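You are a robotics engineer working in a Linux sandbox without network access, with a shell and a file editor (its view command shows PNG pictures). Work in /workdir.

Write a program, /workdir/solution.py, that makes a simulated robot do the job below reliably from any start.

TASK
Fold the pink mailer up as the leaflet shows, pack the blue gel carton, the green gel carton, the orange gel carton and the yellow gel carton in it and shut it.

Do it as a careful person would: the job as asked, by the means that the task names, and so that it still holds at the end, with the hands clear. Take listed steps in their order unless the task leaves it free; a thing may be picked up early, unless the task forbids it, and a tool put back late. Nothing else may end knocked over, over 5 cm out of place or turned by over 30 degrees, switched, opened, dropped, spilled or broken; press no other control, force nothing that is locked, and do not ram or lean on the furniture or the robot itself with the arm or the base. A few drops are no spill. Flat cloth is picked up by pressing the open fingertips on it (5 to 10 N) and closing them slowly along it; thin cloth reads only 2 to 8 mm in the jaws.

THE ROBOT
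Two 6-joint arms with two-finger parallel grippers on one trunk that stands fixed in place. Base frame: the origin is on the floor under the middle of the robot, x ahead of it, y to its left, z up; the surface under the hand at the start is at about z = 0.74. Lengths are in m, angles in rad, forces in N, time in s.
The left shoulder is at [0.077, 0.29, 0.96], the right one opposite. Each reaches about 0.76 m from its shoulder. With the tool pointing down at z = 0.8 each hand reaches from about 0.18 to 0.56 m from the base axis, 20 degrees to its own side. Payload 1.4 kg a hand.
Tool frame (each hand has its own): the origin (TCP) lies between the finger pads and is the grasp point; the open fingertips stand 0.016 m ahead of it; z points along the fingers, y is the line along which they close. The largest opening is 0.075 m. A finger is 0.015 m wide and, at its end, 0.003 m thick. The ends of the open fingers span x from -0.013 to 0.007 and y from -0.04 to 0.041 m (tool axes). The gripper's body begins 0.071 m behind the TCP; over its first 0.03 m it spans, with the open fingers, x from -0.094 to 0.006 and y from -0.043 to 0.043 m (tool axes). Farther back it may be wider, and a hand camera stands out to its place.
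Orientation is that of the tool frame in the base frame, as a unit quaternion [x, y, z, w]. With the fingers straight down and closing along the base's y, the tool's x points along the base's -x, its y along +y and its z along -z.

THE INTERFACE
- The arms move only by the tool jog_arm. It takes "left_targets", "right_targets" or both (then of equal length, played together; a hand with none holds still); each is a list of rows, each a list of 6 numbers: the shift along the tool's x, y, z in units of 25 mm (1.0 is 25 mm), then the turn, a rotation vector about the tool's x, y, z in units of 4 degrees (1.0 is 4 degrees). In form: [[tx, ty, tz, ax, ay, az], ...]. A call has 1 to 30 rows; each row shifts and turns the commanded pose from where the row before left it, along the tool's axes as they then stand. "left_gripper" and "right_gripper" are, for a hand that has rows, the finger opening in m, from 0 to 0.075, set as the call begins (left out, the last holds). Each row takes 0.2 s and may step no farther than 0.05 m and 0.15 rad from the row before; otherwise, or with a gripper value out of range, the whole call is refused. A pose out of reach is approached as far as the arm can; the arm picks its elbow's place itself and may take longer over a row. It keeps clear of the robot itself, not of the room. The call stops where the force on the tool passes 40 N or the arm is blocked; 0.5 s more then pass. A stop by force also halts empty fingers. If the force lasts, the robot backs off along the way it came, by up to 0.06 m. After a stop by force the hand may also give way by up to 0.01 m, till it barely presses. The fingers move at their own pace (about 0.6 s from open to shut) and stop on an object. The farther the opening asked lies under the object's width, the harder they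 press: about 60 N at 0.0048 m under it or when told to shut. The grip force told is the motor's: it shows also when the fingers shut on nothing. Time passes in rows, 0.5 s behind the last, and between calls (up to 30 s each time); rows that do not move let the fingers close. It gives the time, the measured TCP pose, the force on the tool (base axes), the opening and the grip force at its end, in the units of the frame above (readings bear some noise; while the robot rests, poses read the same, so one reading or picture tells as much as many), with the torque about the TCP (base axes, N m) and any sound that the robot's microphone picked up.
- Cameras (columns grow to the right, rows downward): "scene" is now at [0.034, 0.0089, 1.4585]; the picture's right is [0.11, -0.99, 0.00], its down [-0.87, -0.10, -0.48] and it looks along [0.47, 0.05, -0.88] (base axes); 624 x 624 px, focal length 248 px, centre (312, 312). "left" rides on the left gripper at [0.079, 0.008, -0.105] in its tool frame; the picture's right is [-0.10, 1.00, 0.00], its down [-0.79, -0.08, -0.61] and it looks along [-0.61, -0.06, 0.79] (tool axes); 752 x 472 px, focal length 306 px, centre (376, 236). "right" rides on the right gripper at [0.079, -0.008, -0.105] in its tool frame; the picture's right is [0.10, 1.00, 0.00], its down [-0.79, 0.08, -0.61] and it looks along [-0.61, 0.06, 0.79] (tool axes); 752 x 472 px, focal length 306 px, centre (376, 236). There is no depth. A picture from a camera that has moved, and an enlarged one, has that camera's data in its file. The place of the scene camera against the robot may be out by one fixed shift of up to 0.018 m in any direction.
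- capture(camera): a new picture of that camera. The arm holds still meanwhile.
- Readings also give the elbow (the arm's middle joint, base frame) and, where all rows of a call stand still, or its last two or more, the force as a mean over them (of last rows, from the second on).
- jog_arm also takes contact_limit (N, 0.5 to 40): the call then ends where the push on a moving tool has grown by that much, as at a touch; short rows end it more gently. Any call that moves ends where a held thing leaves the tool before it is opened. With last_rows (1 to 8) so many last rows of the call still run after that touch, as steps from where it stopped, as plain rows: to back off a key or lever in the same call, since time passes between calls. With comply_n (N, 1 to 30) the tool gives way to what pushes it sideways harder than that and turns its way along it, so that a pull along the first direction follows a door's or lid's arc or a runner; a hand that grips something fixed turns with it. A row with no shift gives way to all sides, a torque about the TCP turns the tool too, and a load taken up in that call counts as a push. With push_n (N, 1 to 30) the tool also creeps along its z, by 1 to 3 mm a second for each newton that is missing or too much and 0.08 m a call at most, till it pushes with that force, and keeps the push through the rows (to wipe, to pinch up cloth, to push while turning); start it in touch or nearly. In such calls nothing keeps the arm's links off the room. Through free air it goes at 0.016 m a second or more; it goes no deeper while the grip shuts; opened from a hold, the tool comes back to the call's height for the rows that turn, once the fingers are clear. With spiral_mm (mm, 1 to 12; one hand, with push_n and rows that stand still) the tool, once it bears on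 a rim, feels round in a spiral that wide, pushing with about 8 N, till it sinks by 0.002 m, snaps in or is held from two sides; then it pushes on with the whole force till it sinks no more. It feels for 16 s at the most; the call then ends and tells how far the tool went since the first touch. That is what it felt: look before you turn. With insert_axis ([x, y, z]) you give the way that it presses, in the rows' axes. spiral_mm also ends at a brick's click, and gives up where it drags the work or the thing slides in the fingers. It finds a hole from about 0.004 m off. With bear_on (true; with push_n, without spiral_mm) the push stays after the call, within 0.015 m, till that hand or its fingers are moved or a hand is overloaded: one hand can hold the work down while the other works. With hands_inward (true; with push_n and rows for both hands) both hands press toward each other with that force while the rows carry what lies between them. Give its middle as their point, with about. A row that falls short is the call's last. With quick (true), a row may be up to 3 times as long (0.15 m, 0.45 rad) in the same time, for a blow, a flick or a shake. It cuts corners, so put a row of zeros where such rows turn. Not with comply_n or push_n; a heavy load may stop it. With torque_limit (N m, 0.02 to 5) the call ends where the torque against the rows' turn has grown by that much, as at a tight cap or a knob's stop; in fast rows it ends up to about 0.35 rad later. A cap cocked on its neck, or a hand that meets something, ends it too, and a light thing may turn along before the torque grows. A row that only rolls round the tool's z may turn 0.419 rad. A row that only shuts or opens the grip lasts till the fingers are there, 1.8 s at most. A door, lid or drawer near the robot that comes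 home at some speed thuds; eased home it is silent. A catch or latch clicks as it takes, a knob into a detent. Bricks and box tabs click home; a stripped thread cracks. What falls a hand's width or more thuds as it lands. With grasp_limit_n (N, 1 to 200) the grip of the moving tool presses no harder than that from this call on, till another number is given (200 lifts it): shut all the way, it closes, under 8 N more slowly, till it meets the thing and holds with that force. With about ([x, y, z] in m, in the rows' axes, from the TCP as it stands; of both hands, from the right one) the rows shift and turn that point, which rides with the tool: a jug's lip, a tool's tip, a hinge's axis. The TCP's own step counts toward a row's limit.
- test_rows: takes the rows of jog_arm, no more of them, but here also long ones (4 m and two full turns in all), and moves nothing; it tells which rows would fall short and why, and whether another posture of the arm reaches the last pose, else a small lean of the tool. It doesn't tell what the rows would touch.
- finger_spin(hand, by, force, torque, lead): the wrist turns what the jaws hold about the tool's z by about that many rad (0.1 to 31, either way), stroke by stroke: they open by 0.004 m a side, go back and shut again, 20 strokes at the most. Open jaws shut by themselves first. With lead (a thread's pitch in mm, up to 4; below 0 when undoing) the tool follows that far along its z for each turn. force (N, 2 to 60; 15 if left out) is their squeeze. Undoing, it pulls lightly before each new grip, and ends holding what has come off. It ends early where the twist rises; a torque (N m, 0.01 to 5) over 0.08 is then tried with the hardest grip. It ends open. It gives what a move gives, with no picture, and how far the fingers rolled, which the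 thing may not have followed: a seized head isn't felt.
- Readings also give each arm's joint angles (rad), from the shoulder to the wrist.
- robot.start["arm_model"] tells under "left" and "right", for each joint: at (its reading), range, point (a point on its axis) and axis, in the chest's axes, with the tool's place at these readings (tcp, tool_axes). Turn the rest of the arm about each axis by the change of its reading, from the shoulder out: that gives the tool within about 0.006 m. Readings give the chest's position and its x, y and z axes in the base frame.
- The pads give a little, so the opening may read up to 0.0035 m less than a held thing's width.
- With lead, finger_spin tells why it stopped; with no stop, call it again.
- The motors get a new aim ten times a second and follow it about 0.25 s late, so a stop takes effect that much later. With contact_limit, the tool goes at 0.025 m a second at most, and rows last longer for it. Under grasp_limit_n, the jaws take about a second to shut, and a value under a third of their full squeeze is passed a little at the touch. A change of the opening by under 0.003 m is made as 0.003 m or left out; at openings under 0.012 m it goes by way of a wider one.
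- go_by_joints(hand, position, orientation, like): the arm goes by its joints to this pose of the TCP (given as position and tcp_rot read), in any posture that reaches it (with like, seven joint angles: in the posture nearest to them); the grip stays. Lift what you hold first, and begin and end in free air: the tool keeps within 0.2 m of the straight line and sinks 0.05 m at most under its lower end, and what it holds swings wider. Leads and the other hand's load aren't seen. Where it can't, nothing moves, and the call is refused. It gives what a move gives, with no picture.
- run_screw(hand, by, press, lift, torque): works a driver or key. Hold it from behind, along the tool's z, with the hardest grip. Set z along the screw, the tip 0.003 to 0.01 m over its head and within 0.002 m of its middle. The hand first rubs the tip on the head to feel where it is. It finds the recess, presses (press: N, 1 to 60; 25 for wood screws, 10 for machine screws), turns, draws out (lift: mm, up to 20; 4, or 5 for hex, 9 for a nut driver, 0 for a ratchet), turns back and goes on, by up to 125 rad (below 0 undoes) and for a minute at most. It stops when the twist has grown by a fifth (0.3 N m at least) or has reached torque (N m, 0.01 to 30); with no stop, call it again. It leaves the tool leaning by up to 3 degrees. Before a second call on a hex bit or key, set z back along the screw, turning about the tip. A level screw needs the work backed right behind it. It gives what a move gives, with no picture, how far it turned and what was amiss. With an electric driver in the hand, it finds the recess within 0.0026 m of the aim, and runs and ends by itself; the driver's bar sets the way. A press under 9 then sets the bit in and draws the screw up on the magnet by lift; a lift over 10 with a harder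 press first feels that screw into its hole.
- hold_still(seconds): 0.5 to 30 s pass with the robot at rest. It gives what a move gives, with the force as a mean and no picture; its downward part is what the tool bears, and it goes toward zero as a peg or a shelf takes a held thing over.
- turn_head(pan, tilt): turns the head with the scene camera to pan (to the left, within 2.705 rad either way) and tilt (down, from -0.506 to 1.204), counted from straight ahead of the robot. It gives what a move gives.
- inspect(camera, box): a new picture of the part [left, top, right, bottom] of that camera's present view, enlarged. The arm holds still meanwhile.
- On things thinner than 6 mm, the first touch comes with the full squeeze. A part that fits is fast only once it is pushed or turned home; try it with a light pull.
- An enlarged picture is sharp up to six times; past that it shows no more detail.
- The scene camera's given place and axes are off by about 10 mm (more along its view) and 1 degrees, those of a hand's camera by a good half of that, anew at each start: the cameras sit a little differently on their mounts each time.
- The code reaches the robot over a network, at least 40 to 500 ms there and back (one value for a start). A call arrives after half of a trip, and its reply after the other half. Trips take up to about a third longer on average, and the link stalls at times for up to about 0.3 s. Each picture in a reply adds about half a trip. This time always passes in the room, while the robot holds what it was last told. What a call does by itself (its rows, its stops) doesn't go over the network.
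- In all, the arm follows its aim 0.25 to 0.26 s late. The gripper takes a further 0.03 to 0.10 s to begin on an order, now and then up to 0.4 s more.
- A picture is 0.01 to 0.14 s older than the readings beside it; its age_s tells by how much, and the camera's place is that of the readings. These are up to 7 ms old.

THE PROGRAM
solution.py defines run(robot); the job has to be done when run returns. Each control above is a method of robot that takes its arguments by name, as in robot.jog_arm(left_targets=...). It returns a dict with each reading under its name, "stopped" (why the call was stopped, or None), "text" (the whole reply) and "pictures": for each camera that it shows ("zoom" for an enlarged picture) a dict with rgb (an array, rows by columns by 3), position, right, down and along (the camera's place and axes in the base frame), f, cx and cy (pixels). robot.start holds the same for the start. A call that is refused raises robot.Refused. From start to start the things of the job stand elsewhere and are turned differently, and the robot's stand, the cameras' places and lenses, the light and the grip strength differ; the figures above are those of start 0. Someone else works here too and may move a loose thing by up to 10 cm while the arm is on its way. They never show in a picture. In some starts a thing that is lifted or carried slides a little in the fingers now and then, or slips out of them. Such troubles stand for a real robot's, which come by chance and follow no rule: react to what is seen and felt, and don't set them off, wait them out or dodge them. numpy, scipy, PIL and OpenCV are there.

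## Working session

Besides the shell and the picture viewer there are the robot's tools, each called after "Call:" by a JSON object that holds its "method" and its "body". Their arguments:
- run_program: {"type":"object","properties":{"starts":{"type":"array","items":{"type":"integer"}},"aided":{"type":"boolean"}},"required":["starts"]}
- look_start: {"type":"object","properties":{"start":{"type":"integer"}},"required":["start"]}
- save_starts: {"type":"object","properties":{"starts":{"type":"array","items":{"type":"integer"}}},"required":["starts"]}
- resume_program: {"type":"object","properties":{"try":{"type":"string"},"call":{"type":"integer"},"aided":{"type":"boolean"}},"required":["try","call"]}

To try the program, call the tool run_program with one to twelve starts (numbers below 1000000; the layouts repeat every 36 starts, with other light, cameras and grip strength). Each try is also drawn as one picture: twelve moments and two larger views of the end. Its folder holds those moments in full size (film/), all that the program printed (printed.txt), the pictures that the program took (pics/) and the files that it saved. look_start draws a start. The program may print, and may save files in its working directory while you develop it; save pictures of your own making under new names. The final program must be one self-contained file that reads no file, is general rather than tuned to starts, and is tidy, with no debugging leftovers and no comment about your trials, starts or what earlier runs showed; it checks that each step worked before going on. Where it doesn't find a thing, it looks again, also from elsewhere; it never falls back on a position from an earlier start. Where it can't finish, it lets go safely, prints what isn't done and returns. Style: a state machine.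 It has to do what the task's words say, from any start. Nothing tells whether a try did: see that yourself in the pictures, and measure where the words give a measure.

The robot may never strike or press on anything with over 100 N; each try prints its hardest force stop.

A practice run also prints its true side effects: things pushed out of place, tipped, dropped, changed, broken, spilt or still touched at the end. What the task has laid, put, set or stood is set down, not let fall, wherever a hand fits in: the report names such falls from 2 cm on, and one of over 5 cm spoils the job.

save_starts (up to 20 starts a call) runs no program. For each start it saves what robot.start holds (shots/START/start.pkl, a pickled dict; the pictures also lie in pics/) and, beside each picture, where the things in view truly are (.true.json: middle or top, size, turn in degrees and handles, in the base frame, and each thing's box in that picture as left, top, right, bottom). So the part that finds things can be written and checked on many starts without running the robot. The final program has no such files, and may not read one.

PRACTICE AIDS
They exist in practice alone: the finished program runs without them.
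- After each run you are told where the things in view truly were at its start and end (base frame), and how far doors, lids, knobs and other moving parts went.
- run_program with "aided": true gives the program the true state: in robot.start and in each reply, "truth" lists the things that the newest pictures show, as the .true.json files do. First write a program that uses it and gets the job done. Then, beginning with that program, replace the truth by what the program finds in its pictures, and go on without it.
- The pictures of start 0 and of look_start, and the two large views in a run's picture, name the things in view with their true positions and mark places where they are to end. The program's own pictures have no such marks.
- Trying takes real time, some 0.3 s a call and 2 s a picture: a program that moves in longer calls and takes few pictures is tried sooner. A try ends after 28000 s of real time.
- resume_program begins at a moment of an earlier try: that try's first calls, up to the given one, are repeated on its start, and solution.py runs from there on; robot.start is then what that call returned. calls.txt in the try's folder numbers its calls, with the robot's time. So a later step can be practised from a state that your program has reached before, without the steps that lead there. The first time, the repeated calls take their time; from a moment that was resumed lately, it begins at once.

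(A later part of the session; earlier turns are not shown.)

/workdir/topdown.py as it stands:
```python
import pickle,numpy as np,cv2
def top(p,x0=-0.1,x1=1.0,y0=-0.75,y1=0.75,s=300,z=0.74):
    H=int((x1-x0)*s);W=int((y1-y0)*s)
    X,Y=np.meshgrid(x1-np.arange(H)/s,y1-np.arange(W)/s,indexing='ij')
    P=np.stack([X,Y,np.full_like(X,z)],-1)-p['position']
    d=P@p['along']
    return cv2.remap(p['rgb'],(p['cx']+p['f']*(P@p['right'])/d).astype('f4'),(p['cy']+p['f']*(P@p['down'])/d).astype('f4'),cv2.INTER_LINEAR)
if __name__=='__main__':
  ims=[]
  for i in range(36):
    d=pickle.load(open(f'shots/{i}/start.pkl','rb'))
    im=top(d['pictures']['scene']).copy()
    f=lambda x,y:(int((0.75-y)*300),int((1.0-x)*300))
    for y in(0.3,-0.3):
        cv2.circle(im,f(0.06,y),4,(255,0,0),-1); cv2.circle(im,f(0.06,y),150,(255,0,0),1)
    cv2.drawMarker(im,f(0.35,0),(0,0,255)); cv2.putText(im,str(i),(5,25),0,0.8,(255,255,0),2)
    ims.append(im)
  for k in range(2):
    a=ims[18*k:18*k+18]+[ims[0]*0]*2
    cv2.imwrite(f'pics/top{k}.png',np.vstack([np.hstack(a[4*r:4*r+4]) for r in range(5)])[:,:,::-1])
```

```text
truly, at the start (base frame, m): pink mailer middle [0.312, 0.097, 0.741], turned -24.0 degrees; blue gel carton middle [0.585, -0.222, 0.766], turned -4.0 degrees; pink mailer inside top [0.314, 0.1, 0.743], turned -24.0 degrees; green gel carton middle [0.594, -0.153, 0.766], turned -9.0 degrees; orange gel carton middle [0.602, -0.083, 0.766], turned -6.0 degrees; yellow gel carton middle [0.611, -0.014, 0.766], turned -10.0 degrees; pink mailer back wall middle [0.351, 0.187, 0.741], turned to -0.0 degrees (shut 90.0, open 0.0); pink mailer front wall middle [0.273, 0.007, 0.741], turned to 0.0 degrees (shut 90.0, open 0.0); pink mailer right outer wall middle [0.44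, 0.04, 0.741], turned to 0.0 degrees (shut 90.0, open 0.0); pink mailer left outer wall middle [0.184, 0.153, 0.741], turned to 0.0 degrees (shut 90.0, open 0.0); pink mailer right back ear middle [0.474, 0.131, 0.741], turned to 0.0 degrees (shut 90.0, open 0.0); pink mailer right front ear middle [0.396, -0.046, 0.741], turned to -0.0 degrees (shut 90.0, open 0.0); pink mailer right wall top middle [0.472, 0.026, 0.741], turned to 0.0 degrees (shut 90.0, open 0.0); pink mailer left back ear middle [0.227, 0.24, 0.741], turned to 0.0 degrees (shut 90.0, open 0.0); pink mailer lid middle [0.39, 0.275, 0.741], turned to 0.0 degrees (shut 90.0, open 0.0); pink mailer right inner wall middle [0.503, 0.013, 0.741], turned to 0.0 degrees (shut 90.0, open 0.0)
truly, at the end (base frame, m): pink mailer middle [0.312, 0.097, 0.741], turned -24.0 degrees; blue gel carton middle [0.585, -0.222, 0.766], turned -4.0 degrees; pink mailer inside top [0.314, 0.1, 0.743], turned -24.0 degrees; green gel carton middle [0.594, -0.153, 0.766], turned -9.0 degrees; orange gel carton middle [0.602, -0.083, 0.766], turned -6.0 degrees; yellow gel carton middle [0.611, -0.014, 0.766], turned -10.0 degrees; pink mailer back wall middle [0.351, 0.187, 0.741], turned to -0.0 degrees (shut 90.0, open 0.0); pink mailer front wall middle [0.273, 0.007, 0.741], turned to 0.0 degrees (shut 90.0, open 0.0); pink mailer right outer wall middle [0.44, 0.04, 0.741], turned to 0.0 degrees (shut 90.0, open 0.0); pink mailer left outer wall middle [0.184, 0.153, 0.741], turned to 0.0 degrees (shut 90.0, open 0.0); pink mailer right back ear middle [0.474, 0.131, 0.741], turned to 0.0 degrees (shut 90.0, open 0.0); pink mailer right front ear middle [0.396, -0.046, 0.741], turned to -0.0 degrees (shut 90.0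, open 0.0); pink mailer right wall top middle [0.472, 0.026, 0.741], turned to 0.0 degrees (shut 90.0, open 0.0); pink mailer left back ear middle [0.227, 0.24, 0.741], turned to 0.0 degrees (shut 90.0, open 0.0); pink mailer lid middle [0.39, 0.275, 0.741], turned to 0.0 degrees (shut 90.0, open 0.0); pink mailer right inner wall middle [0.503, 0.013, 0.741], turned to 0.0 degrees (shut 90.0, open 0.0)
truly, parts that move: pink mailer back wall turns from 90 (shut) to 0 (open) degrees: -0 at the start, -0 to -0 on the way, -0 at the end; pink mailer front wall turns from 90 (shut) to 0 (open) degrees: 0 at the start, 0 to 0 on the way, 0 at the end; pink mailer right outer wall turns from 90 (shut) to 0 (open) degrees: 0 at the start, 0 to 0 on the way, 0 at the end; pink mailer left outer wall turns from 90 (shut) to 0 (open) degrees: 0 at the start, 0 to 0 on the way, 0 at the end; pink mailer right back ear turns from 90 (shut) to 0 (open) degrees: 0 at the start, 0 to 0 on the way, 0 at the end; pink mailer right front ear turns from 90 (shut) to 0 (open) degrees: -0 at the start, -0 to -0 on the way, -0 at the end; pink mailer right wall top turns from 90 (shut) to 0 (open) degrees: 0 at the start, 0 to 0 on the way, 0 at the end; pink mailer left back ear turns from 90 (shut) to 0 (open) degrees: 0 at the start, 0 to 0 on the way, 0 at the end
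Traceback (most recent call last):
  File "solution.py", line 10, in run
    d.go(**P,v=0.045,w=0.14)
    ~~~~^^^^^^^^^^^^^^^^^^^^
  File "/workdir/dev/lib0.py", line 28, in go
    if margin(h,*b)<0.01: raise Exception(f'infeasible {h} {b[0]} {ik(h,*b)}')
                          ^^^^^^^^^^^^^^^^^^^^^^^^^^^^^^^^^^^^^^^^^^^^^^^^^^^^
Exception: infeasible left [0.3131 0.1042 1.02  ] [-0.6583  0.3799  1.2108  1.5509 -0.     -0.    ]

start 6: the program crashed; ended at 0 s after 0 calls; force stops 0; side effects: none; picture: runs/017_start6/film.png
truly, at the start (base frame, m): pink mailer middle [0.337, 0.169, 0.741], turned -77.0 degrees; blue gel carton middle [0.553, -0.033, 0.766], turned -164.0 degrees; pink mailer inside top [0.341, 0.17, 0.743], turned -77.0 degrees; green gel carton middle [0.568, -0.101, 0.766], turned -169.0 degrees; orange gel carton middle [0.583, -0.17, 0.766], turned -166.0 degrees; yellow gel carton middle [0.599, -0.238, 0.766], turned -170.0 degrees; pink mailer front wall middle [0.242, 0.147, 0.741], turned to 0.0 degrees (shut 90.0, open 0.0); pink mailer right outer wall middle [0.369, 0.033, 0.741], turned to 0.0 degrees (shut 90.0, open 0.0); pink mailer right front ear middle [0.273, 0.016, 0.741], turned to -0.0 degrees (shut 90.0, open 0.0); pink mailer back wall middle [0.433, 0.191, 0.741], turned to -0.0 degrees (shut 90.0, open 0.0); pink mailer right wall top middle [0.377, -0.001, 0.741], turned to 0.0 degrees (shut 90.0, open 0.0); pink mailer right back ear middle [0.462, 0.06, 0.741], turned to 0.0 degrees (shut 90.0, open 0.0); pink mailer right inner wall middle [0.385, -0.035, 0.741], turned to 0.0 degrees (shut 90.0, open 0.0); pink mailer left outer wall middle [0.305, 0.305, 0.741], turned to 0.0 degrees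 (shut 90.0, open 0.0); pink mailer left front ear middle [0.212, 0.278, 0.741], turned to -0.0 degrees (shut 90.0, open 0.0); pink mailer left back ear middle [0.401, 0.322, 0.741], turned to 0.0 degrees (shut 90.0, open 0.0)
truly, at the end (base frame, m): pink mailer middle [0.337, 0.169, 0.741], turned -77.0 degrees; blue gel carton middle [0.553, -0.033, 0.766], turned -164.0 degrees; pink mailer inside top [0.341, 0.17, 0.743], turned -77.0 degrees; green gel carton middle [0.568, -0.101, 0.766], turned -169.0 degrees; orange gel carton middle [0.583, -0.17, 0.766], turned -166.0 degrees; yellow gel carton middle [0.599, -0.238, 0.766], turned -170.0 degrees; pink mailer front wall middle [0.242, 0.147, 0.741], turned to 0.0 degrees (shut 90.0, open 0.0); pink mailer right outer wall middle [0.369, 0.033, 0.741], turned to 0.0 degrees (shut 90.0, open 0.0); pink mailer right front ear middle [0.273, 0.016, 0.741], turned to -0.0 degrees (shut 90.0, open 0.0); pink mailer back wall middle [0.433, 0.191, 0.741], turned to -0.0 degrees (shut 90.0, open 0.0); pink mailer right wall top middle [0.377, -0.001, 0.741], turned to 0.0 degrees (shut 90.0, open 0.0); pink mailer right back ear middle [0.462, 0.06, 0.741], turned to 0.0 degrees (shut 90.0, open 0.0); pink mailer right inner wall middle [0.385, -0.035, 0.741], turned to 0.0 degrees (shut 90.0, open 0.0); pink mailer left outer wall middle [0.305, 0.305, 0.741], turned to 0.0 degrees (shut 90.0, open 0.0); pink mailer left front ear middle [0.212, 0.278, 0.741], turned to -0.0 degrees (shut 90.0, open 0.0); pink mailer left back ear middle [0.401, 0.322, 0.741], turned to 0.0 degrees (shut 90.0, open 0.0)
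truly, parts that move: pink mailer front wall turns from 90 (shut) to 0 (open) degrees: 0 at the start, 0 to 0 on the way, 0 at the end; pink mailer right outer wall turns from 90 (shut) to 0 (open) degrees: 0 at the start, 0 to 0 on the way, 0 at the end; pink mailer right front ear turns from 90 (shut) to 0 (open) degrees: -0 at the start, -0 to -0 on the way, -0 at the end; pink mailer back wall turns from 90 (shut) to 0 (open) degrees: -0 at the start, -0 to -0 on the way, -0 at the end; pink mailer right wall top turns from 90 (shut) to 0 (open) degrees: 0 at the start, 0 to 0 on the way, 0 at the end; pink mailer right back ear turns from 90 (shut) to 0 (open) degrees: 0 at the start, 0 to 0 on the way, 0 at the end; pink mailer right inner wall turns from 90 (shut) to 0 (open) degrees: 0 at the start, 0 to 0 on the way, 0 at the end; pink mailer left outer wall turns from 90 (shut) to 0 (open) degrees: 0 at the start, 0 to 0 on the way, 0 at the end
Traceback (most recent call last):
  File "solution.py", line 10, in run
    d.go(**P,v=0.045,w=0.14)
    ~~~~^^^^^^^^^^^^^^^^^^^^
  File "/workdir/dev/lib0.py", line 28, in go
    if margin(h,*b)<0.01: raise Exception(f'infeasible {h} {b[0]} {ik(h,*b)}')
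                          ^^^^^^^^^^^^^^^^^^^^^^^^^^^^^^^^^^^^^^^^^^^^^^^^^^^^
Exception: infeasible left [0.3177 0.1102 1.02  ] [-0.6348  0.3799  1.2108  1.5509 -0.      0.    ]

start 7: the program crashed; ended at 0 s after 0 calls; force stops 0; side effects: none; picture: runs/017_start7/film.png
truly, at the start (base frame, m): pink mailer middle [0.402, -0.069, 0.741], turned -71.0 degrees; blue gel carton middle [0.419, -0.454, 0.766], turned -90.0 degrees; pink mailer inside top [0.406, -0.068, 0.743], turned -71.0 degrees; green gel carton middle [0.489, -0.457, 0.766], turned -95.0 degrees; orange gel carton middle [0.559, -0.461, 0.766], turned -92.0 degrees; yellow gel carton middle [0.629, -0.465, 0.766], turned -96.0 degrees; pink mailer front wall middle [0.309, -0.1, 0.741], turned to 0.0 degrees (shut 90.0, open 0.0); pink mailer left front ear middle [0.267, 0.028, 0.741], turned to -0.0 degrees (shut 90.0, open 0.0); pink mailer left outer wall middle [0.357, 0.064, 0.741], turned to 0.0 degrees (shut 90.0, open 0.0); pink mailer left wall top middle [0.346, 0.097, 0.741], turned to 0.0 degrees (shut 90.0, open 0.0); pink mailer left inner wall middle [0.335, 0.129, 0.741], turned to 0.0 degrees (shut 90.0, open 0.0); pink mailer right front ear middle [0.353, -0.227, 0.741], turned to -0.0 degrees (shut 90.0, open 0.0); pink mailer back wall middle [0.495, -0.038, 0.741], turned to -0.0 degrees (shut 90.0, open 0.0); pink mailer left back ear middle [0.451, 0.09, 0.741], turned to 0.0 degrees (shut 90.0, open 0.0); pink mailer right outer wall middle [0.446, -0.202, 0.741], turned to 0.0 degrees (shut 90.0, open 0.0); pink mailer right wall top middle [0.458, -0.235, 0.741], turned to 0.0 degrees (shut 90.0, open 0.0)
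truly, at the end (base frame, m): pink mailer middle [0.402, -0.069, 0.741], turned -71.0 degrees; blue gel carton middle [0.419, -0.454, 0.766], turned -90.0 degrees; pink mailer inside top [0.406, -0.068, 0.743], turned -71.0 degrees; green gel carton middle [0.489, -0.457, 0.766], turned -95.0 degrees; orange gel carton middle [0.559, -0.461, 0.766], turned -92.0 degrees; yellow gel carton middle [0.629, -0.465, 0.766], turned -96.0 degrees; pink mailer front wall middle [0.309, -0.1, 0.741], turned to 0.0 degrees (shut 90.0, open 0.0); pink mailer left front ear middle [0.267, 0.028, 0.741], turned to -0.0 degrees (shut 90.0, open 0.0); pink mailer left outer wall middle [0.357, 0.064, 0.741], turned to 0.0 degrees (shut 90.0, open 0.0); pink mailer left wall top middle [0.346, 0.097, 0.741], turned to 0.0 degrees (shut 90.0, open 0.0); pink mailer left inner wall middle [0.335, 0.129, 0.741], turned to 0.0 degrees (shut 90.0, open 0.0); pink mailer right front ear middle [0.353, -0.227, 0.741], turned to -0.0 degrees (shut 90.0, open 0.0); pink mailer back wall middle [0.495, -0.038, 0.741], turned to -0.0 degrees (shut 90.0, open 0.0); pink mailer left back ear middle [0.451, 0.09, 0.741], turned to 0.0 degrees (shut 90.0, open 0.0); pink mailer right outer wall middle [0.446, -0.202, 0.741], turned to 0.0 degrees (shut 90.0, open 0.0); pink mailer right wall top middle [0.458, -0.235, 0.741], turned to 0.0 degrees (shut 90.0, open 0.0)
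truly, parts that move: pink mailer front wall turns from 90 (shut) to 0 (open) degrees: 0 at the start, 0 to 0 on the way, 0 at the end; pink mailer left front ear turns from 90 (shut) to 0 (open) degrees: -0 at the start, -0 to -0 on the way, -0 at the end; pink mailer left outer wall turns from 90 (shut) to 0 (open) degrees: 0 at the start, 0 to 0 on the way, 0 at the end; pink mailer left wall top turns from 90 (shut) to 0 (open) degrees: 0 at the start, 0 to 0 on the way, 0 at the end; pink mailer left inner wall turns from 90 (shut) to 0 (open) degrees: 0 at the start, 0 to 0 on the way, 0 at the end; pink mailer right front ear turns from 90 (shut) to 0 (open) degrees: -0 at the start, -0 to -0 on the way, -0 at the end; pink mailer back wall turns from 90 (shut) to 0 (open) degrees: -0 at the start, -0 to -0 on the way, -0 at the end; pink mailer left back ear turns from 90 (shut) to 0 (open) degrees: 0 at the start, 0 to 0 on the way, 0 at the end
Traceback (most recent call last):
  File "solution.py", line 10, in run
    d.go(**P,v=0.045,w=0.14)
    ~~~~^^^^^^^^^^^^^^^^^^^^
  File "/workdir/dev/lib0.py", line 28, in go
    if margin(h,*b)<0.01: raise Exception(f'infeasible {h} {b[0]} {ik(h,*b)}')
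                          ^^^^^^^^^^^^^^^^^^^^^^^^^^^^^^^^^^^^^^^^^^^^^^^^^^^^
Exception: infeasible left [0.2281 0.0148 1.0119] [-1.0221  0.4196  1.1871  1.534  -0.0019 -0.1133]

start 8: the program crashed; ended at 0 s after 0 calls; force stops 0; side effects: none; picture: runs/017_start8/film.png
truly, at the start (base frame, m): pink mailer middle [0.376, 0.012, 0.741], turned -59.0 degrees; blue gel carton middle [0.426, -0.32, 0.766], turned -142.0 degrees; pink mailer inside top [0.379, 0.014, 0.743], turned -59.0 degrees; green gel carton middle [0.465, -0.378, 0.766], turned -148.0 degrees; orange gel carton middle [0.505, -0.436, 0.766], turned -145.0 degrees; yellow gel carton middle [0.544, -0.494, 0.766], turned -149.0 degrees; pink mailer front wall middle [0.292, -0.037, 0.741], turned to 0.0 degrees (shut 90.0, open 0.0); pink mailer left front ear middle [0.224, 0.079, 0.741], turned to -0.0 degrees (shut 90.0, open 0.0); pink mailer left outer wall middle [0.305, 0.133, 0.741], turned to 0.0 degrees (shut 90.0, open 0.0); pink mailer right front ear middle [0.361, -0.153, 0.741], turned to -0.0 degrees (shut 90.0, open 0.0); pink mailer left wall top middle [0.287, 0.163, 0.741], turned to 0.0 degrees (shut 90.0, open 0.0); pink mailer back wall middle [0.46, 0.062, 0.741], turned to -0.0 degrees (shut 90.0, open 0.0); pink mailer right outer wall middle [0.447, -0.108, 0.741], turned to 0.0 degrees (shut 90.0, open 0.0); pink mailer left inner wall middle [0.269, 0.192, 0.741], turned to 0.0 degrees (shut 90.0, open 0.0); pink mailer left back ear middle [0.39, 0.178, 0.741], turned to 0.0 degrees (shut 90.0, open 0.0); pink mailer right wall top middle [0.465, -0.138, 0.741], turned to 0.0 degrees (shut 90.0, open 0.0)
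truly, at the end (base frame, m): pink mailer middle [0.376, 0.012, 0.741], turned -59.0 degrees; blue gel carton middle [0.426, -0.32, 0.766], turned -142.0 degrees; pink mailer inside top [0.379, 0.014, 0.743], turned -59.0 degrees; green gel carton middle [0.465, -0.378, 0.766], turned -148.0 degrees; orange gel carton middle [0.505, -0.436, 0.766], turned -145.0 degrees; yellow gel carton middle [0.544, -0.494, 0.766], turned -149.0 degrees; pink mailer front wall middle [0.292, -0.037, 0.741], turned to 0.0 degrees (shut 90.0, open 0.0); pink mailer left front ear middle [0.224, 0.079, 0.741], turned to -0.0 degrees (shut 90.0, open 0.0); pink mailer left outer wall middle [0.305, 0.133, 0.741], turned to 0.0 degrees (shut 90.0, open 0.0); pink mailer right front ear middle [0.361, -0.153, 0.741], turned to -0.0 degrees (shut 90.0, open 0.0); pink mailer left wall top middle [0.287, 0.163, 0.741], turned to 0.0 degrees (shut 90.0, open 0.0); pink mailer back wall middle [0.46, 0.062, 0.741], turned to -0.0 degrees (shut 90.0, open 0.0); pink mailer right outer wall middle [0.447, -0.108, 0.741], turned to 0.0 degrees (shut 90.0, open 0.0); pink mailer left inner wall middle [0.269, 0.192, 0.741], turned to 0.0 degrees (shut 90.0, open 0.0); pink mailer left back ear middle [0.39, 0.178, 0.741], turned to 0.0 degrees (shut 90.0, open 0.0); pink mailer right wall top middle [0.465, -0.138, 0.741], turned to 0.0 degrees (shut 90.0, open 0.0)
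truly, parts that move: pink mailer front wall turns from 90 (shut) to 0 (open) degrees: 0 at the start, 0 to 0 on the way, 0 at the end; pink mailer left front ear turns from 90 (shut) to 0 (open) degrees: -0 at the start, -0 to -0 on the way, -0 at the end; pink mailer left outer wall turns from 90 (shut) to 0 (open) degrees: 0 at the start, 0 to 0 on the way, 0 at the end; pink mailer right front ear turns from 90 (shut) to 0 (open) degrees: -0 at the start, -0 to -0 on the way, -0 at the end; pink mailer left wall top turns from 90 (shut) to 0 (open) degrees: 0 at the start, 0 to 0 on the way, 0 at the end; pink mailer back wall turns from 90 (shut) to 0 (open) degrees: -0 at the start, -0 to -0 on the way, -0 at the end; pink mailer right outer wall turns from 90 (shut) to 0 (open) degrees: 0 at the start, 0 to 0 on the way, 0 at the end; pink mailer left inner wall turns from 90 (shut) to 0 (open) degrees: 0 at the start, 0 to 0 on the way, 0 at the end
Traceback (most recent call last):
  File "solution.py", line 10, in run
    d.go(**P,v=0.045,w=0.14)
    ~~~~^^^^^^^^^^^^^^^^^^^^
  File "/workdir/dev/lib0.py", line 28, in go
    if margin(h,*b)<0.01: raise Exception(f'infeasible {h} {b[0]} {ik(h,*b)}')
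                          ^^^^^^^^^^^^^^^^^^^^^^^^^^^^^^^^^^^^^^^^^^^^^^^^^^^^
Exception: infeasible left [0.2409 0.036  1.02  ] [-0.9701  0.3799  1.2108  1.5509 -0.     -0.    ]

start 9: the program crashed; ended at 0 s after 0 calls; force stops 0; side effects: none; picture: runs/017_start9/film.png
truly, at the start (base frame, m): pink mailer middle [0.357, 0.334, 0.741], turned -11.0 degrees; blue gel carton middle [0.678, 0.097, 0.766], turned 144.0 degrees; pink mailer inside top [0.358, 0.338, 0.743], turned -11.0 degrees; green gel carton middle [0.634, 0.043, 0.766], turned 139.0 degrees; orange gel carton middle [0.59, -0.011, 0.766], turned 142.0 degrees; yellow gel carton middle [0.545, -0.065, 0.766], turned 138.0 degrees; pink mailer back wall middle [0.376, 0.43, 0.741], turned to -0.0 degrees (shut 90.0, open 0.0); pink mailer front wall middle [0.338, 0.238, 0.741], turned to 0.0 degrees (shut 90.0, open 0.0); pink mailer left outer wall middle [0.22, 0.362, 0.741], turned to 0.0 degrees (shut 90.0, open 0.0); pink mailer right outer wall middle [0.494, 0.307, 0.741], turned to 0.0 degrees (shut 90.0, open 0.0); pink mailer left back ear middle [0.244, 0.455, 0.741], turned to 0.0 degrees (shut 90.0, open 0.0); pink mailer right back ear middle [0.508, 0.403, 0.741], turned to 0.0 degrees (shut 90.0, open 0.0); pink mailer left wall top middle [0.185, 0.368, 0.741], turned to 0.0 degrees (shut 90.0, open 0.0); pink mailer lid middle [0.395, 0.525, 0.741], turned to 0.0 degrees (shut 90.0, open 0.0); pink mailer left front ear middle [0.206, 0.266, 0.741], turned to -0.0 degrees (shut 90.0, open 0.0); pink mailer right wall top middle [0.528, 0.3, 0.741], turned to 0.0 degrees (shut 90.0, open 0.0)
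truly, at the end (base frame, m): pink mailer middle [0.357, 0.334, 0.741], turned -11.0 degrees; blue gel carton middle [0.678, 0.097, 0.766], turned 144.0 degrees; pink mailer inside top [0.358, 0.338, 0.743], turned -11.0 degrees; green gel carton middle [0.634, 0.043, 0.766], turned 139.0 degrees; orange gel carton middle [0.59, -0.011, 0.766], turned 142.0 degrees; yellow gel carton middle [0.545, -0.065, 0.766], turned 138.0 degrees; pink mailer back wall middle [0.376, 0.43, 0.741], turned to -0.0 degrees (shut 90.0, open 0.0); pink mailer front wall middle [0.338, 0.238, 0.741], turned to 0.0 degrees (shut 90.0, open 0.0); pink mailer left outer wall middle [0.22, 0.362, 0.741], turned to 0.0 degrees (shut 90.0, open 0.0); pink mailer right outer wall middle [0.494, 0.307, 0.741], turned to 0.0 degrees (shut 90.0, open 0.0); pink mailer left back ear middle [0.244, 0.455, 0.741], turned to 0.0 degrees (shut 90.0, open 0.0); pink mailer right back ear middle [0.508, 0.403, 0.741], turned to 0.0 degrees (shut 90.0, open 0.0); pink mailer left wall top middle [0.185, 0.368, 0.741], turned to 0.0 degrees (shut 90.0, open 0.0); pink mailer lid middle [0.395, 0.525, 0.741], turned to 0.0 degrees (shut 90.0, open 0.0); pink mailer left front ear middle [0.206, 0.266, 0.741], turned to -0.0 degrees (shut 90.0, open 0.0); pink mailer right wall top middle [0.528, 0.3, 0.741], turned to 0.0 degrees (shut 90.0, open 0.0)
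truly, parts that move: pink mailer back wall turns from 90 (shut) to 0 (open) degrees: -0 at the start, -0 to -0 on the way, -0 at the end; pink mailer front wall turns from 90 (shut) to 0 (open) degrees: 0 at the start, 0 to 0 on the way, 0 at the end; pink mailer left outer wall turns from 90 (shut) to 0 (open) degrees: 0 at the start, 0 to 0 on the way, 0 at the end; pink mailer right outer wall turns from 90 (shut) to 0 (open) degrees: 0 at the start, 0 to 0 on the way, 0 at the end; pink mailer left back ear turns from 90 (shut) to 0 (open) degrees: 0 at the start, 0 to 0 on the way, 0 at the end; pink mailer right back ear turns from 90 (shut) to 0 (open) degrees: 0 at the start, 0 to 0 on the way, 0 at the end; pink mailer left wall top turns from 90 (shut) to 0 (open) degrees: 0 at the start, 0 to 0 on the way, 0 at the end; pink mailer lid turns from 90 (shut) to 0 (open) degrees: 0 at the start, 0 to 0 on the way, 0 at the end
Traceback (most recent call last):
  File "solution.py", line 10, in run
    d.go(**P,v=0.045,w=0.14)
    ~~~~^^^^^^^^^^^^^^^^^^^^
  File "/workdir/dev/lib0.py", line 28, in go
    if margin(h,*b)<0.01: raise Exception(f'infeasible {h} {b[0]} {ik(h,*b)}')
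                          ^^^^^^^^^^^^^^^^^^^^^^^^^^^^^^^^^^^^^^^^^^^^^^^^^^^^
Exception: infeasible left [0.3749 0.3568 1.02  ] [ 0.1783  0.3799  1.2108  1.5509 -0.     -0.    ]

start 10: the program crashed; ended at 0 s after 0 calls; force stops 0; side effects: none; picture: runs/017_start10/film.png
truly, at the start (base frame, m): pink mailer middle [0.283, 0.174, 0.741], turned -18.0 degrees; blue gel carton middle [0.726, 0.073, 0.766], turned 146.0 degrees; pink mailer inside top [0.284, 0.177, 0.743], turned -18.0 degrees; green gel carton middle [0.683, 0.017, 0.766], turned 141.0 degrees; orange gel carton middle [0.64, -0.038, 0.766], turned 144.0 degrees; yellow gel carton middle [0.598, -0.094, 0.766], turned 140.0 degrees; pink mailer right outer wall middle [0.416, 0.13, 0.741], turned to 0.0 degrees (shut 90.0, open 0.0); pink mailer back wall middle [0.314, 0.267, 0.741], turned to -0.0 degrees (shut 90.0, open 0.0); pink mailer right back ear middle [0.441, 0.223, 0.741], turned to 0.0 degrees (shut 90.0, open 0.0); pink mailer right wall top middle [0.449, 0.119, 0.741], turned to 0.0 degrees (shut 90.0, open 0.0); pink mailer front wall middle [0.252, 0.081, 0.741], turned to 0.0 degrees (shut 90.0, open 0.0); pink mailer right front ear middle [0.381, 0.039, 0.741], turned to -0.0 degrees (shut 90.0, open 0.0); pink mailer right inner wall middle [0.481, 0.108, 0.741], turned to 0.0 degrees (shut 90.0, open 0.0); pink mailer lid middle [0.344, 0.358, 0.741], turned to 0.0 degrees (shut 90.0, open 0.0); pink mailer right lid wing middle [0.459, 0.322, 0.741], turned to 0.0 degrees (shut 90.0, open 0.0); pink mailer left outer wall middle [0.15, 0.218, 0.741], turned to 0.0 degrees (shut 90.0, open 0.0)
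truly, at the end (base frame, m): pink mailer middle [0.283, 0.174, 0.741], turned -18.0 degrees; blue gel carton middle [0.726, 0.073, 0.766], turned 146.0 degrees; pink mailer inside top [0.284, 0.177, 0.743], turned -18.0 degrees; green gel carton middle [0.683, 0.017, 0.766], turned 141.0 degrees; orange gel carton middle [0.64, -0.038, 0.766], turned 144.0 degrees; yellow gel carton middle [0.598, -0.094, 0.766], turned 140.0 degrees; pink mailer right outer wall middle [0.416, 0.13, 0.741], turned to 0.0 degrees (shut 90.0, open 0.0); pink mailer back wall middle [0.314, 0.267, 0.741], turned to -0.0 degrees (shut 90.0, open 0.0); pink mailer right back ear middle [0.441, 0.223, 0.741], turned to 0.0 degrees (shut 90.0, open 0.0); pink mailer right wall top middle [0.449, 0.119, 0.741], turned to 0.0 degrees (shut 90.0, open 0.0); pink mailer front wall middle [0.252, 0.081, 0.741], turned to 0.0 degrees (shut 90.0, open 0.0); pink mailer right front ear middle [0.381, 0.039, 0.741], turned to -0.0 degrees (shut 90.0, open 0.0); pink mailer right inner wall middle [0.481, 0.108, 0.741], turned to 0.0 degrees (shut 90.0, open 0.0); pink mailer lid middle [0.344, 0.358, 0.741], turned to 0.0 degrees (shut 90.0, open 0.0); pink mailer right lid wing middle [0.459, 0.322, 0.741], turned to 0.0 degrees (shut 90.0, open 0.0); pink mailer left outer wall middle [0.15, 0.218, 0.741], turned to 0.0 degrees (shut 90.0, open 0.0)
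truly, parts that move: pink mailer right outer wall turns from 90 (shut) to 0 (open) degrees: 0 at the start, 0 to 0 on the way, 0 at the end; pink mailer back wall turns from 90 (shut) to 0 (open) degrees: -0 at the start, -0 to -0 on the way, -0 at the end; pink mailer right back ear turns from 90 (shut) to 0 (open) degrees: 0 at the start, 0 to 0 on the way, 0 at the end; pink mailer right wall top turns from 90 (shut) to 0 (open) degrees: 0 at the start, 0 to 0 on the way, 0 at the end; pink mailer front wall turns from 90 (shut) to 0 (open) degrees: 0 at the start, 0 to 0 on the way, 0 at the end; pink mailer right front ear turns from 90 (shut) to 0 (open) degrees: -0 at the start, -0 to -0 on the way, -0 at the end; pink mailer right inner wall turns from 90 (shut) to 0 (open) degrees: 0 at the start, 0 to 0 on the way, 0 at the end; pink mailer lid turns from 90 (shut) to 0 (open) degrees: 0 at the start, 0 to 0 on the way, 0 at the end
Traceback (most recent call last):
  File "solution.py", line 10, in run
    d.go(**P,v=0.045,w=0.14)
    ~~~~^^^^^^^^^^^^^^^^^^^^
  File "/workdir/dev/lib0.py", line 28, in go
    if margin(h,*b)<0.01: raise Exception(f'infeasible {h} {b[0]} {ik(h,*b)}')
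                          ^^^^^^^^^^^^^^^^^^^^^^^^^^^^^^^^^^^^^^^^^^^^^^^^^^^^
Exception: infeasible left [0.3567 0.1801 1.02  ] [-0.3839  0.3799  1.2108  1.5509  0.      0.    ]

start 11: the program crashed; ended at 0 s after 0 calls; force stops 0; side effects: none; picture: runs/017_start11/film.png
truly, at the start (base frame, m): pink mailer middle [0.316, 0.192, 0.741], turned -28.0 degrees; blue gel carton middle [0.568, -0.181, 0.766], turned -10.0 degrees; pink mailer inside top [0.318, 0.196, 0.743], turned -28.0 degrees; green gel carton middle [0.584, -0.113, 0.766], turned -15.0 degrees; orange gel carton middle [0.6, -0.044, 0.766], turned -12.0 degrees; yellow gel carton middle [0.616, 0.024, 0.766], turned -16.0 degrees; pink mailer front wall middle [0.27, 0.106, 0.741], turned to 0.0 degrees (shut 90.0, open 0.0); pink mailer left outer wall middle [0.192, 0.258, 0.741], turned to 0.0 degrees (shut 90.0, open 0.0); pink mailer back wall middle [0.362, 0.279, 0.741], turned to -0.0 degrees (shut 90.0, open 0.0); pink mailer right outer wall middle [0.44, 0.127, 0.741], turned to 0.0 degrees (shut 90.0, open 0.0); pink mailer right front ear middle [0.39, 0.044, 0.741], turned to -0.0 degrees (shut 90.0, open 0.0); pink mailer left back ear middle [0.242, 0.341, 0.741], turned to 0.0 degrees (shut 90.0, open 0.0); pink mailer right wall top middle [0.471, 0.111, 0.741], turned to 0.0 degrees (shut 90.0, open 0.0); pink mailer right back ear middle [0.48, 0.215, 0.741], turned to 0.0 degrees (shut 90.0, open 0.0); pink mailer lid middle [0.407, 0.364, 0.741], turned to 0.0 degrees (shut 90.0, open 0.0); pink mailer right inner wall middle [0.501, 0.095, 0.741], turned to 0.0 degrees (shut 90.0, open 0.0)
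truly, at the end (base frame, m): pink mailer middle [0.316, 0.192, 0.741], turned -28.0 degrees; blue gel carton middle [0.568, -0.181, 0.766], turned -10.0 degrees; pink mailer inside top [0.318, 0.196, 0.743], turned -28.0 degrees; green gel carton middle [0.584, -0.113, 0.766], turned -15.0 degrees; orange gel carton middle [0.6, -0.044, 0.766], turned -12.0 degrees; yellow gel carton middle [0.616, 0.024, 0.766], turned -16.0 degrees; pink mailer front wall middle [0.27, 0.106, 0.741], turned to 0.0 degrees (shut 90.0, open 0.0); pink mailer left outer wall middle [0.192, 0.258, 0.741], turned to 0.0 degrees (shut 90.0, open 0.0); pink mailer back wall middle [0.362, 0.279, 0.741], turned to -0.0 degrees (shut 90.0, open 0.0); pink mailer right outer wall middle [0.44, 0.127, 0.741], turned to 0.0 degrees (shut 90.0, open 0.0); pink mailer right front ear middle [0.39, 0.044, 0.741], turned to -0.0 degrees (shut 90.0, open 0.0); pink mailer left back ear middle [0.242, 0.341, 0.741], turned to 0.0 degrees (shut 90.0, open 0.0); pink mailer right wall top middle [0.471, 0.111, 0.741], turned to 0.0 degrees (shut 90.0, open 0.0); pink mailer right back ear middle [0.48, 0.215, 0.741], turned to 0.0 degrees (shut 90.0, open 0.0); pink mailer lid middle [0.407, 0.364, 0.741], turned to 0.0 degrees (shut 90.0, open 0.0); pink mailer right inner wall middle [0.501, 0.095, 0.741], turned to 0.0 degrees (shut 90.0, open 0.0)
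truly, parts that move: pink mailer front wall turns from 90 (shut) to 0 (open) degrees: 0 at the start, 0 to 0 on the way, 0 at the end; pink mailer left outer wall turns from 90 (shut) to 0 (open) degrees: 0 at the start, 0 to 0 on the way, 0 at the end; pink mailer back wall turns from 90 (shut) to 0 (open) degrees: -0 at the start, -0 to -0 on the way, -0 at the end; pink mailer right outer wall turns from 90 (shut) to 0 (open) degrees: 0 at the start, 0 to 0 on the way, 0 at the end; pink mailer right front ear turns from 90 (shut) to 0 (open) degrees: -0 at the start, -0 to -0 on the way, -0 at the end; pink mailer left back ear turns from 90 (shut) to 0 (open) degrees: 0 at the start, 0 to 0 on the way, 0 at the end; pink mailer right wall top turns from 90 (shut) to 0 (open) degrees: 0 at the start, 0 to 0 on the way, 0 at the end; pink mailer right back ear turns from 90 (shut) to 0 (open) degrees: 0 at the start, 0 to 0 on the way, 0 at the end
Traceback (most recent call last):
  File "solution.py", line 10, in run
    d.go(**P,v=0.045,w=0.14)
    ~~~~^^^^^^^^^^^^^^^^^^^^
  File "/workdir/dev/lib0.py", line 28, in go
    if margin(h,*b)<0.01: raise Exception(f'infeasible {h} {b[0]} {ik(h,*b)}')
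                          ^^^^^^^^^^^^^^^^^^^^^^^^^^^^^^^^^^^^^^^^^^^^^^^^^^^^
Exception: infeasible left [0.3265 0.1537 1.0209] [-0.4872  0.3094  1.303   1.5286  0.0017 -0.1092]
```

```bash
cd /workdir
python3 - <<'E'
import pickle,numpy as np,cv2
from topdown import top
ims=[]
for i in [0,1,2,3,5,6,7,9,10,14,16,19,21,27,29,30]:
    d=pickle.load(open(f'shots/{i}/start.pkl','rb'))
    im=top(d['pictures']['scene'],x0=-0.15,x1=0.95,y0=-0.6,y1=0.8,s=280).copy()
    f=lambda x,y:(int((0.8-y)*280),int((0.95-x)*280))
    for y in(0.3,-0.3):
        cv2.circle(im,f(0.06,y),4,(255,0,0),-1); cv2.circle(im,f(0.06,y),140,(255,0,0),1)
    cv2.drawMarker(im,f(0.35,0),(0,0,255)); cv2.putText(im,str(i),(5,25),0,0.8,(255,255,0),2)
    ims.append(im)
cv2.imwrite('pics/a.png',np.vstack([np.hstack(ims[4*r:4*r+4]) for r in range(4)])[:,:,::-1])
E
```

```text
(no output)
```

View /workdir/pics/a.png

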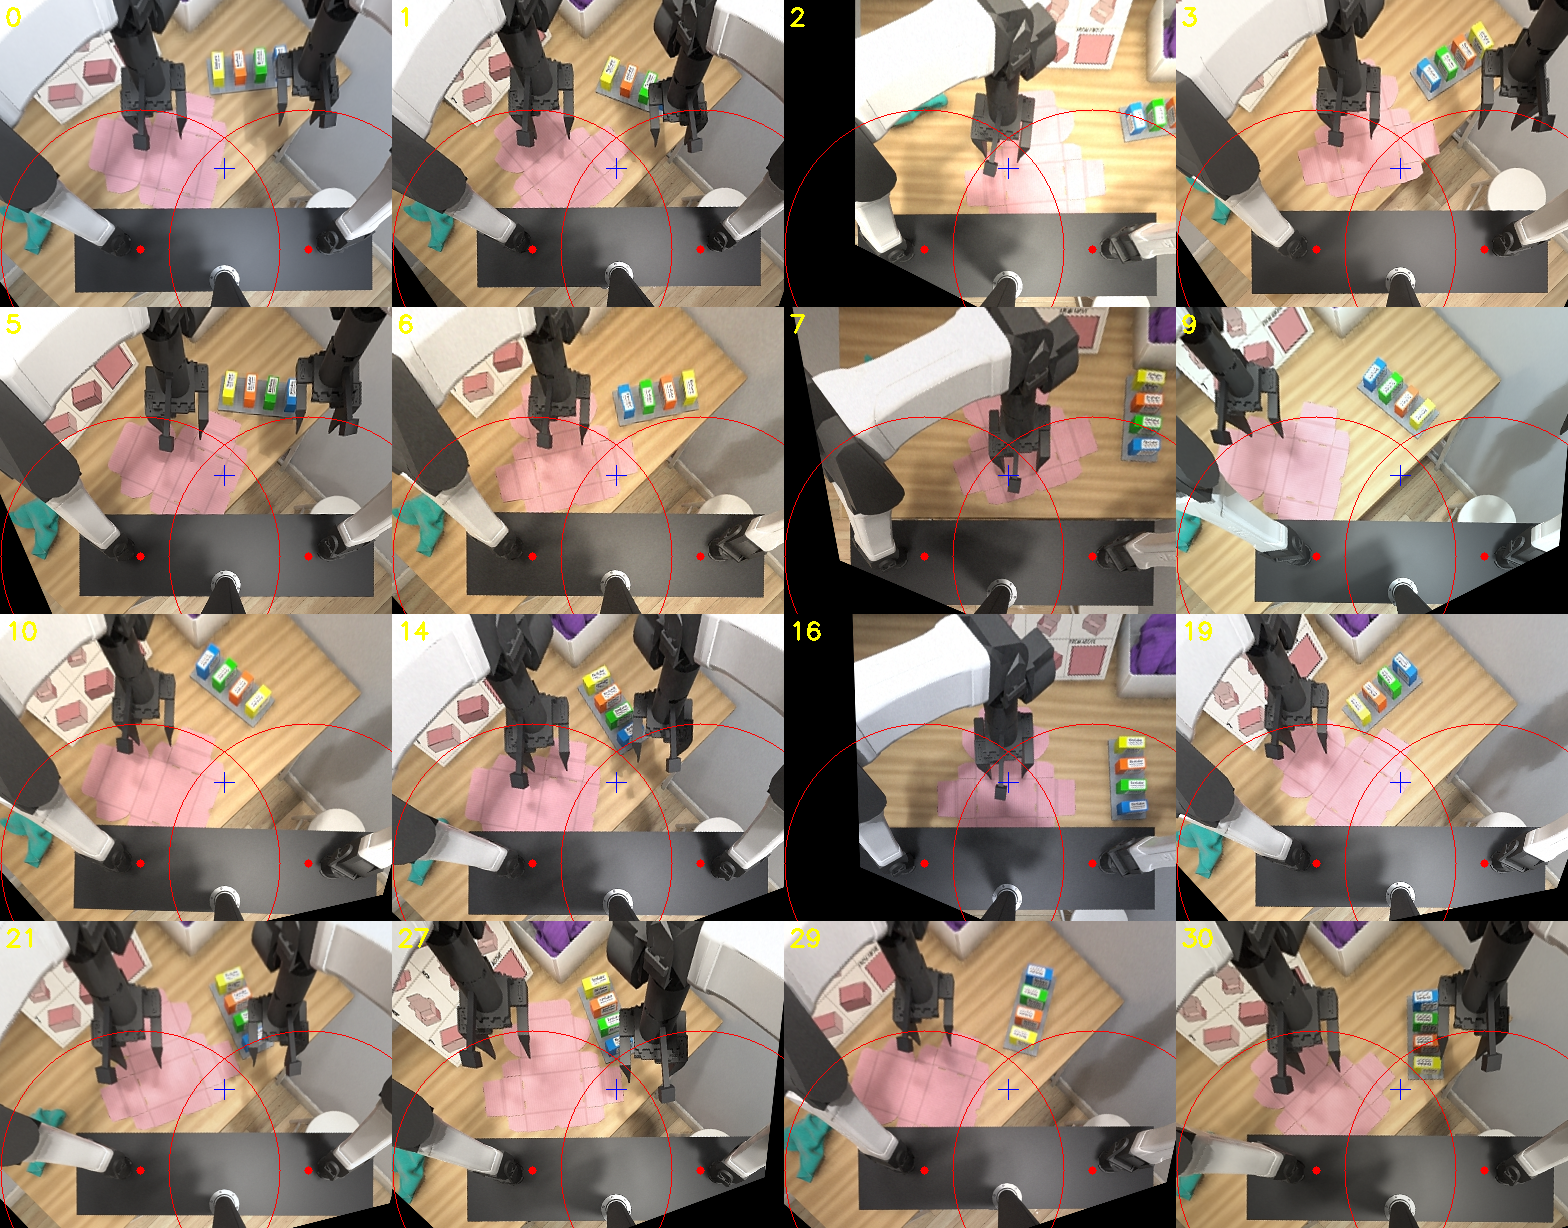

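```bash
cd /workdir && for r in 010_start7 011_start7; do echo == $r; cat runs/$r/solution.py | head -50; cut -c1-200 runs/$r/printed.txt | head -34; done
```

```text
== 010_start7
import sys,os,pickle; sys.path.insert(0,'/workdir/dev')
from lib0 import *
def run(robot):
    d=Dev(robot); b=Box(robot.start['truth'])
    RH=lean(15,-20,-110); RP=lean(12,180,-90)
    T=(0,37.5,16) if RP[0,1]>0 else (0,-37.5,16)
    def rep(tag):
        print(tag,b.tip(d.meas('right'),T),'F',np.round(b.R.T@d.last['right_wrist_force'],1),[ang(d.last,k) for k in('row','rwt','riw')],angles(d.last).split('M')[-1][:14],*notes(d.last))
    d.go(left=b.pose([-20,0,100],RH),right=b.pose([255,0,120],RP,T),grip={'left':0,'right':0.075})
    d.go(left=b.pose([-20,0,-5],RH),v=0.01)
    d.go(left=b.pose([-30,0,-30],RH),v=0.01); print(b.tip(d.meas('left')),d.last['left_wrist_force'])
    d.go(right=[b.pose([255,0,20],RP,T),b.pose([255,0,-4],RP,T)],v=0.01); rep('down')
    robot.capture(camera='right')
    d.go(right=b.pose([210,0,-4],RP,T),v=0.005); rep(f'in')
    for z in (4,8,12,16,20,30,40):
        d.go(right=b.pose([210,0,z],RP,T),v=0.005); rep(f' z{z}')
    robot.capture(camera='right')
    for u,z in ((200,60),(185,80),(165,95)):
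        d.go(right=b.pose([u,0,z],RP,T),v=0.005); rep(f' {u} z{z}')
    robot.capture(camera='right')
    d.go(right=b.pose([260,0,95],RP,T),v=0.005); rep('away')
    robot.capture(camera='right')
    d.last=robot.hold_still(seconds=5); rep('later')
[-17.7  -0.6   1.3] [4.6, -2.0, 10.4]
down [259.3   3.    3.3] F [1.3 1.3 3.1] [0.0, -0.0, -0.0] [0.402, -0.069
in [235.2   0.5  -1.7] F [6.4 4.4 0.2] [-0.0, -0.0, -0.0] [0.402, -0.069
 z4 [234.9   0.5  -0.6] F [ 5.6  4.3 -1.9] [0.0, -0.0, 0.0] [0.402, -0.069
 z8 [234.8   0.1   1.6] F [ 5.6  2.6 -3. ] [1.0, -0.0, 0.0] [0.402, -0.069
 z12 [234.8   0.1   5.7] F [ 5.5  2.9 -2.2] [2.1, 0.7, 0.5] [0.402, -0.069
 z16 [234.6   0.1   8.4] F [ 3.9  0.6 -3. ] [2.8, 1.4, 1.1] [0.402, -0.069
 z20 [234.5   0.1  10.4] F [ 4.  -0.2 -3. ] [3.3, 1.8, 1.5] [0.402, -0.069
 z30 [233.1   0.3  21. ] F [ 4.4 -0.2 -2.4] [5.6, 4.3, 3.8] [0.402, -0.069
 z40 [231.   -0.2  30.8] F [ 1.5 -4.  -1.5] [8.1, 6.3, 5.7] [0.402, -0.069
 200 z60 [205.9  -1.7  52. ] F [ 0.  -2.7 -1.2] [0.7, -0.6, -0.7] [0.402, -0.069
 185 z80 [189.2  -3.8  70.5] F [-0.  -5.1 -3.2] [0.7, -0.6, -0.7] [0.402, -0.069
 165 z95 [170.   -3.2  85.7] F [ 0.9  1.5 -2.8] [0.7, -0.6, -0.7] [0.402, -0.069
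away [259.9  -0.   97.5] F [-4.3 -8.9 -1.4] [0.7, -0.6, -0.7] [0.402, -0.069
later [260.2   0.2  97.6] F [-3.2 -5.9  0.1] [0.7, -0.6, -0.7] [0.402, -0.069
== 011_start7
import sys,os,pickle; sys.path.insert(0,'/workdir/dev')
from lib0 import *
def run(robot):
    d=Dev(robot); b=Box(robot.start['truth'])
    RH=lean(15,-20,-110); RP=lean(10,180,-90)
    T=(0,37.5,16) if RP[0,1]>0 else (0,-37.5,16)
    def rep(tag):
        print(tag,b.tip(d.meas('right'),T),'F',np.round(b.R.T@d.last['right_wrist_force'],1),[ang(d.last,k) for k in('row','rwt','riw')],angles(d.last).split('M')[-1][:14],*notes(d.last))
    d.go(left=b.pose([-20,0,100],RH),right=b.pose([255,0,120],RP,T),grip={'left':0,'right':0.075})
    d.go(left=b.pose([-20,0,-5],RH),v=0.01)
    d.go(left=b.pose([-30,0,-30],RH),v=0.01)
    d.go(right=[b.pose([255,0,20],RP,T),b.pose([255,0,-4],RP,T)],v=0.01)
    robot.capture(camera='right')
    d.go(right=b.pose([210,0,-4],RP,T),v=0.005); rep(f'in')
    d.go(right=b.pose([210,0,22],RP,T),v=0.01); rep(f'up')
    for t in (25,40,55):
        d.go(right=b.pose([210,0,22],lean(t,180,-90),T),w=0.07); rep(f' tilt{t}')
    robot.capture(camera='right')
    RP=lean(55,180,-90)
    d.go(right=b.pose([190,0,20],RP,T),v=0.01); rep(f'under')
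    d.go(right=b.pose([190,0,20],RP,T),grip={'right':0.075}); robot.capture(camera='right')
    for u,z in ((170,40),(260,30),(200,5),(150,40),(260,30),(200,5),(130,45),(260,30),(200,5)):
        d.go(right=b.pose([u,0,z],RP,T),v=0.01); rep(f' {u} z{z}')
    robot.capture(camera='right')
    d.last=robot.hold_still(seconds=5); rep('later')
in [235.1  -0.2  -2.1] F [ 6.7  5.6 -0.1] [0.0, -0.0, -0.0] [0.402, -0.069
up [233.9  -0.4  14.7] F [ 4.2 -0.1 -2. ] [4.2, 2.9, 2.6] [0.402, -0.069
 tilt25 [232.7  -0.4  24.5] F [-0.3 -6.3 -0.3] [5.4, 5.7, 5.2] [0.402, -0.069
 tilt40 [234.    0.   21.2] F [ -3.3 -12.    1.2] [3.6, 5.6, 5.2] [0.402, -0.069
 tilt55 [235.2   0.3  18. ] F [ -4.2 -11.7   1.6] [2.4, 5.0, 4.9] [0.402, -0.069 right hand out of reach, approached as far as the arm can: row 3 (row 3: joint 4 at its end (1 is at the shoulder); sho
under [228.8   1.2   4.1] F [16.5  8.9 -2.1] [0.0, 0.6, 0.6] [0.401, -0.062
 170 z40 [208.8   3.   20.2] F [12.   6.3 -0.5] [2.9, 4.8, 4.7] [0.399, -0.044
 260 z30 [203.4   1.   38.1] F [0.9 3.4 0.4] [-0.0, 0.4, 0.5] [0.399, -0.043 right hand out of reach, approached as far as the arm can: row 5 (row 5: joint 4 at its end (1 is at the shoulder); short b
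 200 z5 [160.7  -2.6   7.2] F [7.1 6.8 2.2] [0.0, -0.1, 0.1] [0.399, -0.043
 150 z40 [96.9 -4.1 22.3] F [ 3.5  5.7 -1.9] [-0.0, 0.0, 0.1] [0.399, -0.043
 260 z30 [200.9   0.   38.5] F [-6.2 -8.1  1. ] [-0.0, 0.0, 0.1] [0.399, -0.043
 200 z5 [160.2  -2.4   7. ] F [8.9 9.2 2.9] [0.0, -0.1, 0.1] [0.399, -0.043
 130 z45 [76.8 -4.1 23.7] F [ 1.9  0.6 -0.2] [-0.0, 0.1, 0.1] [0.399, -0.043
 260 z30 [202.    0.4  38.9] F [-5.8 -8.8  0.8] [-0.0, 0.1, 0.1] [0.399, -0.043
 200 z5 [160.2  -2.5   7. ] F [7.  6.4 2.9] [0.0, -0.1, 0.1] [0.399, -0.043
later [157.   -2.3   6.7] F [5.  4.9 2. ] [0.0, -0.1, 0.1] [0.399, -0.043
```

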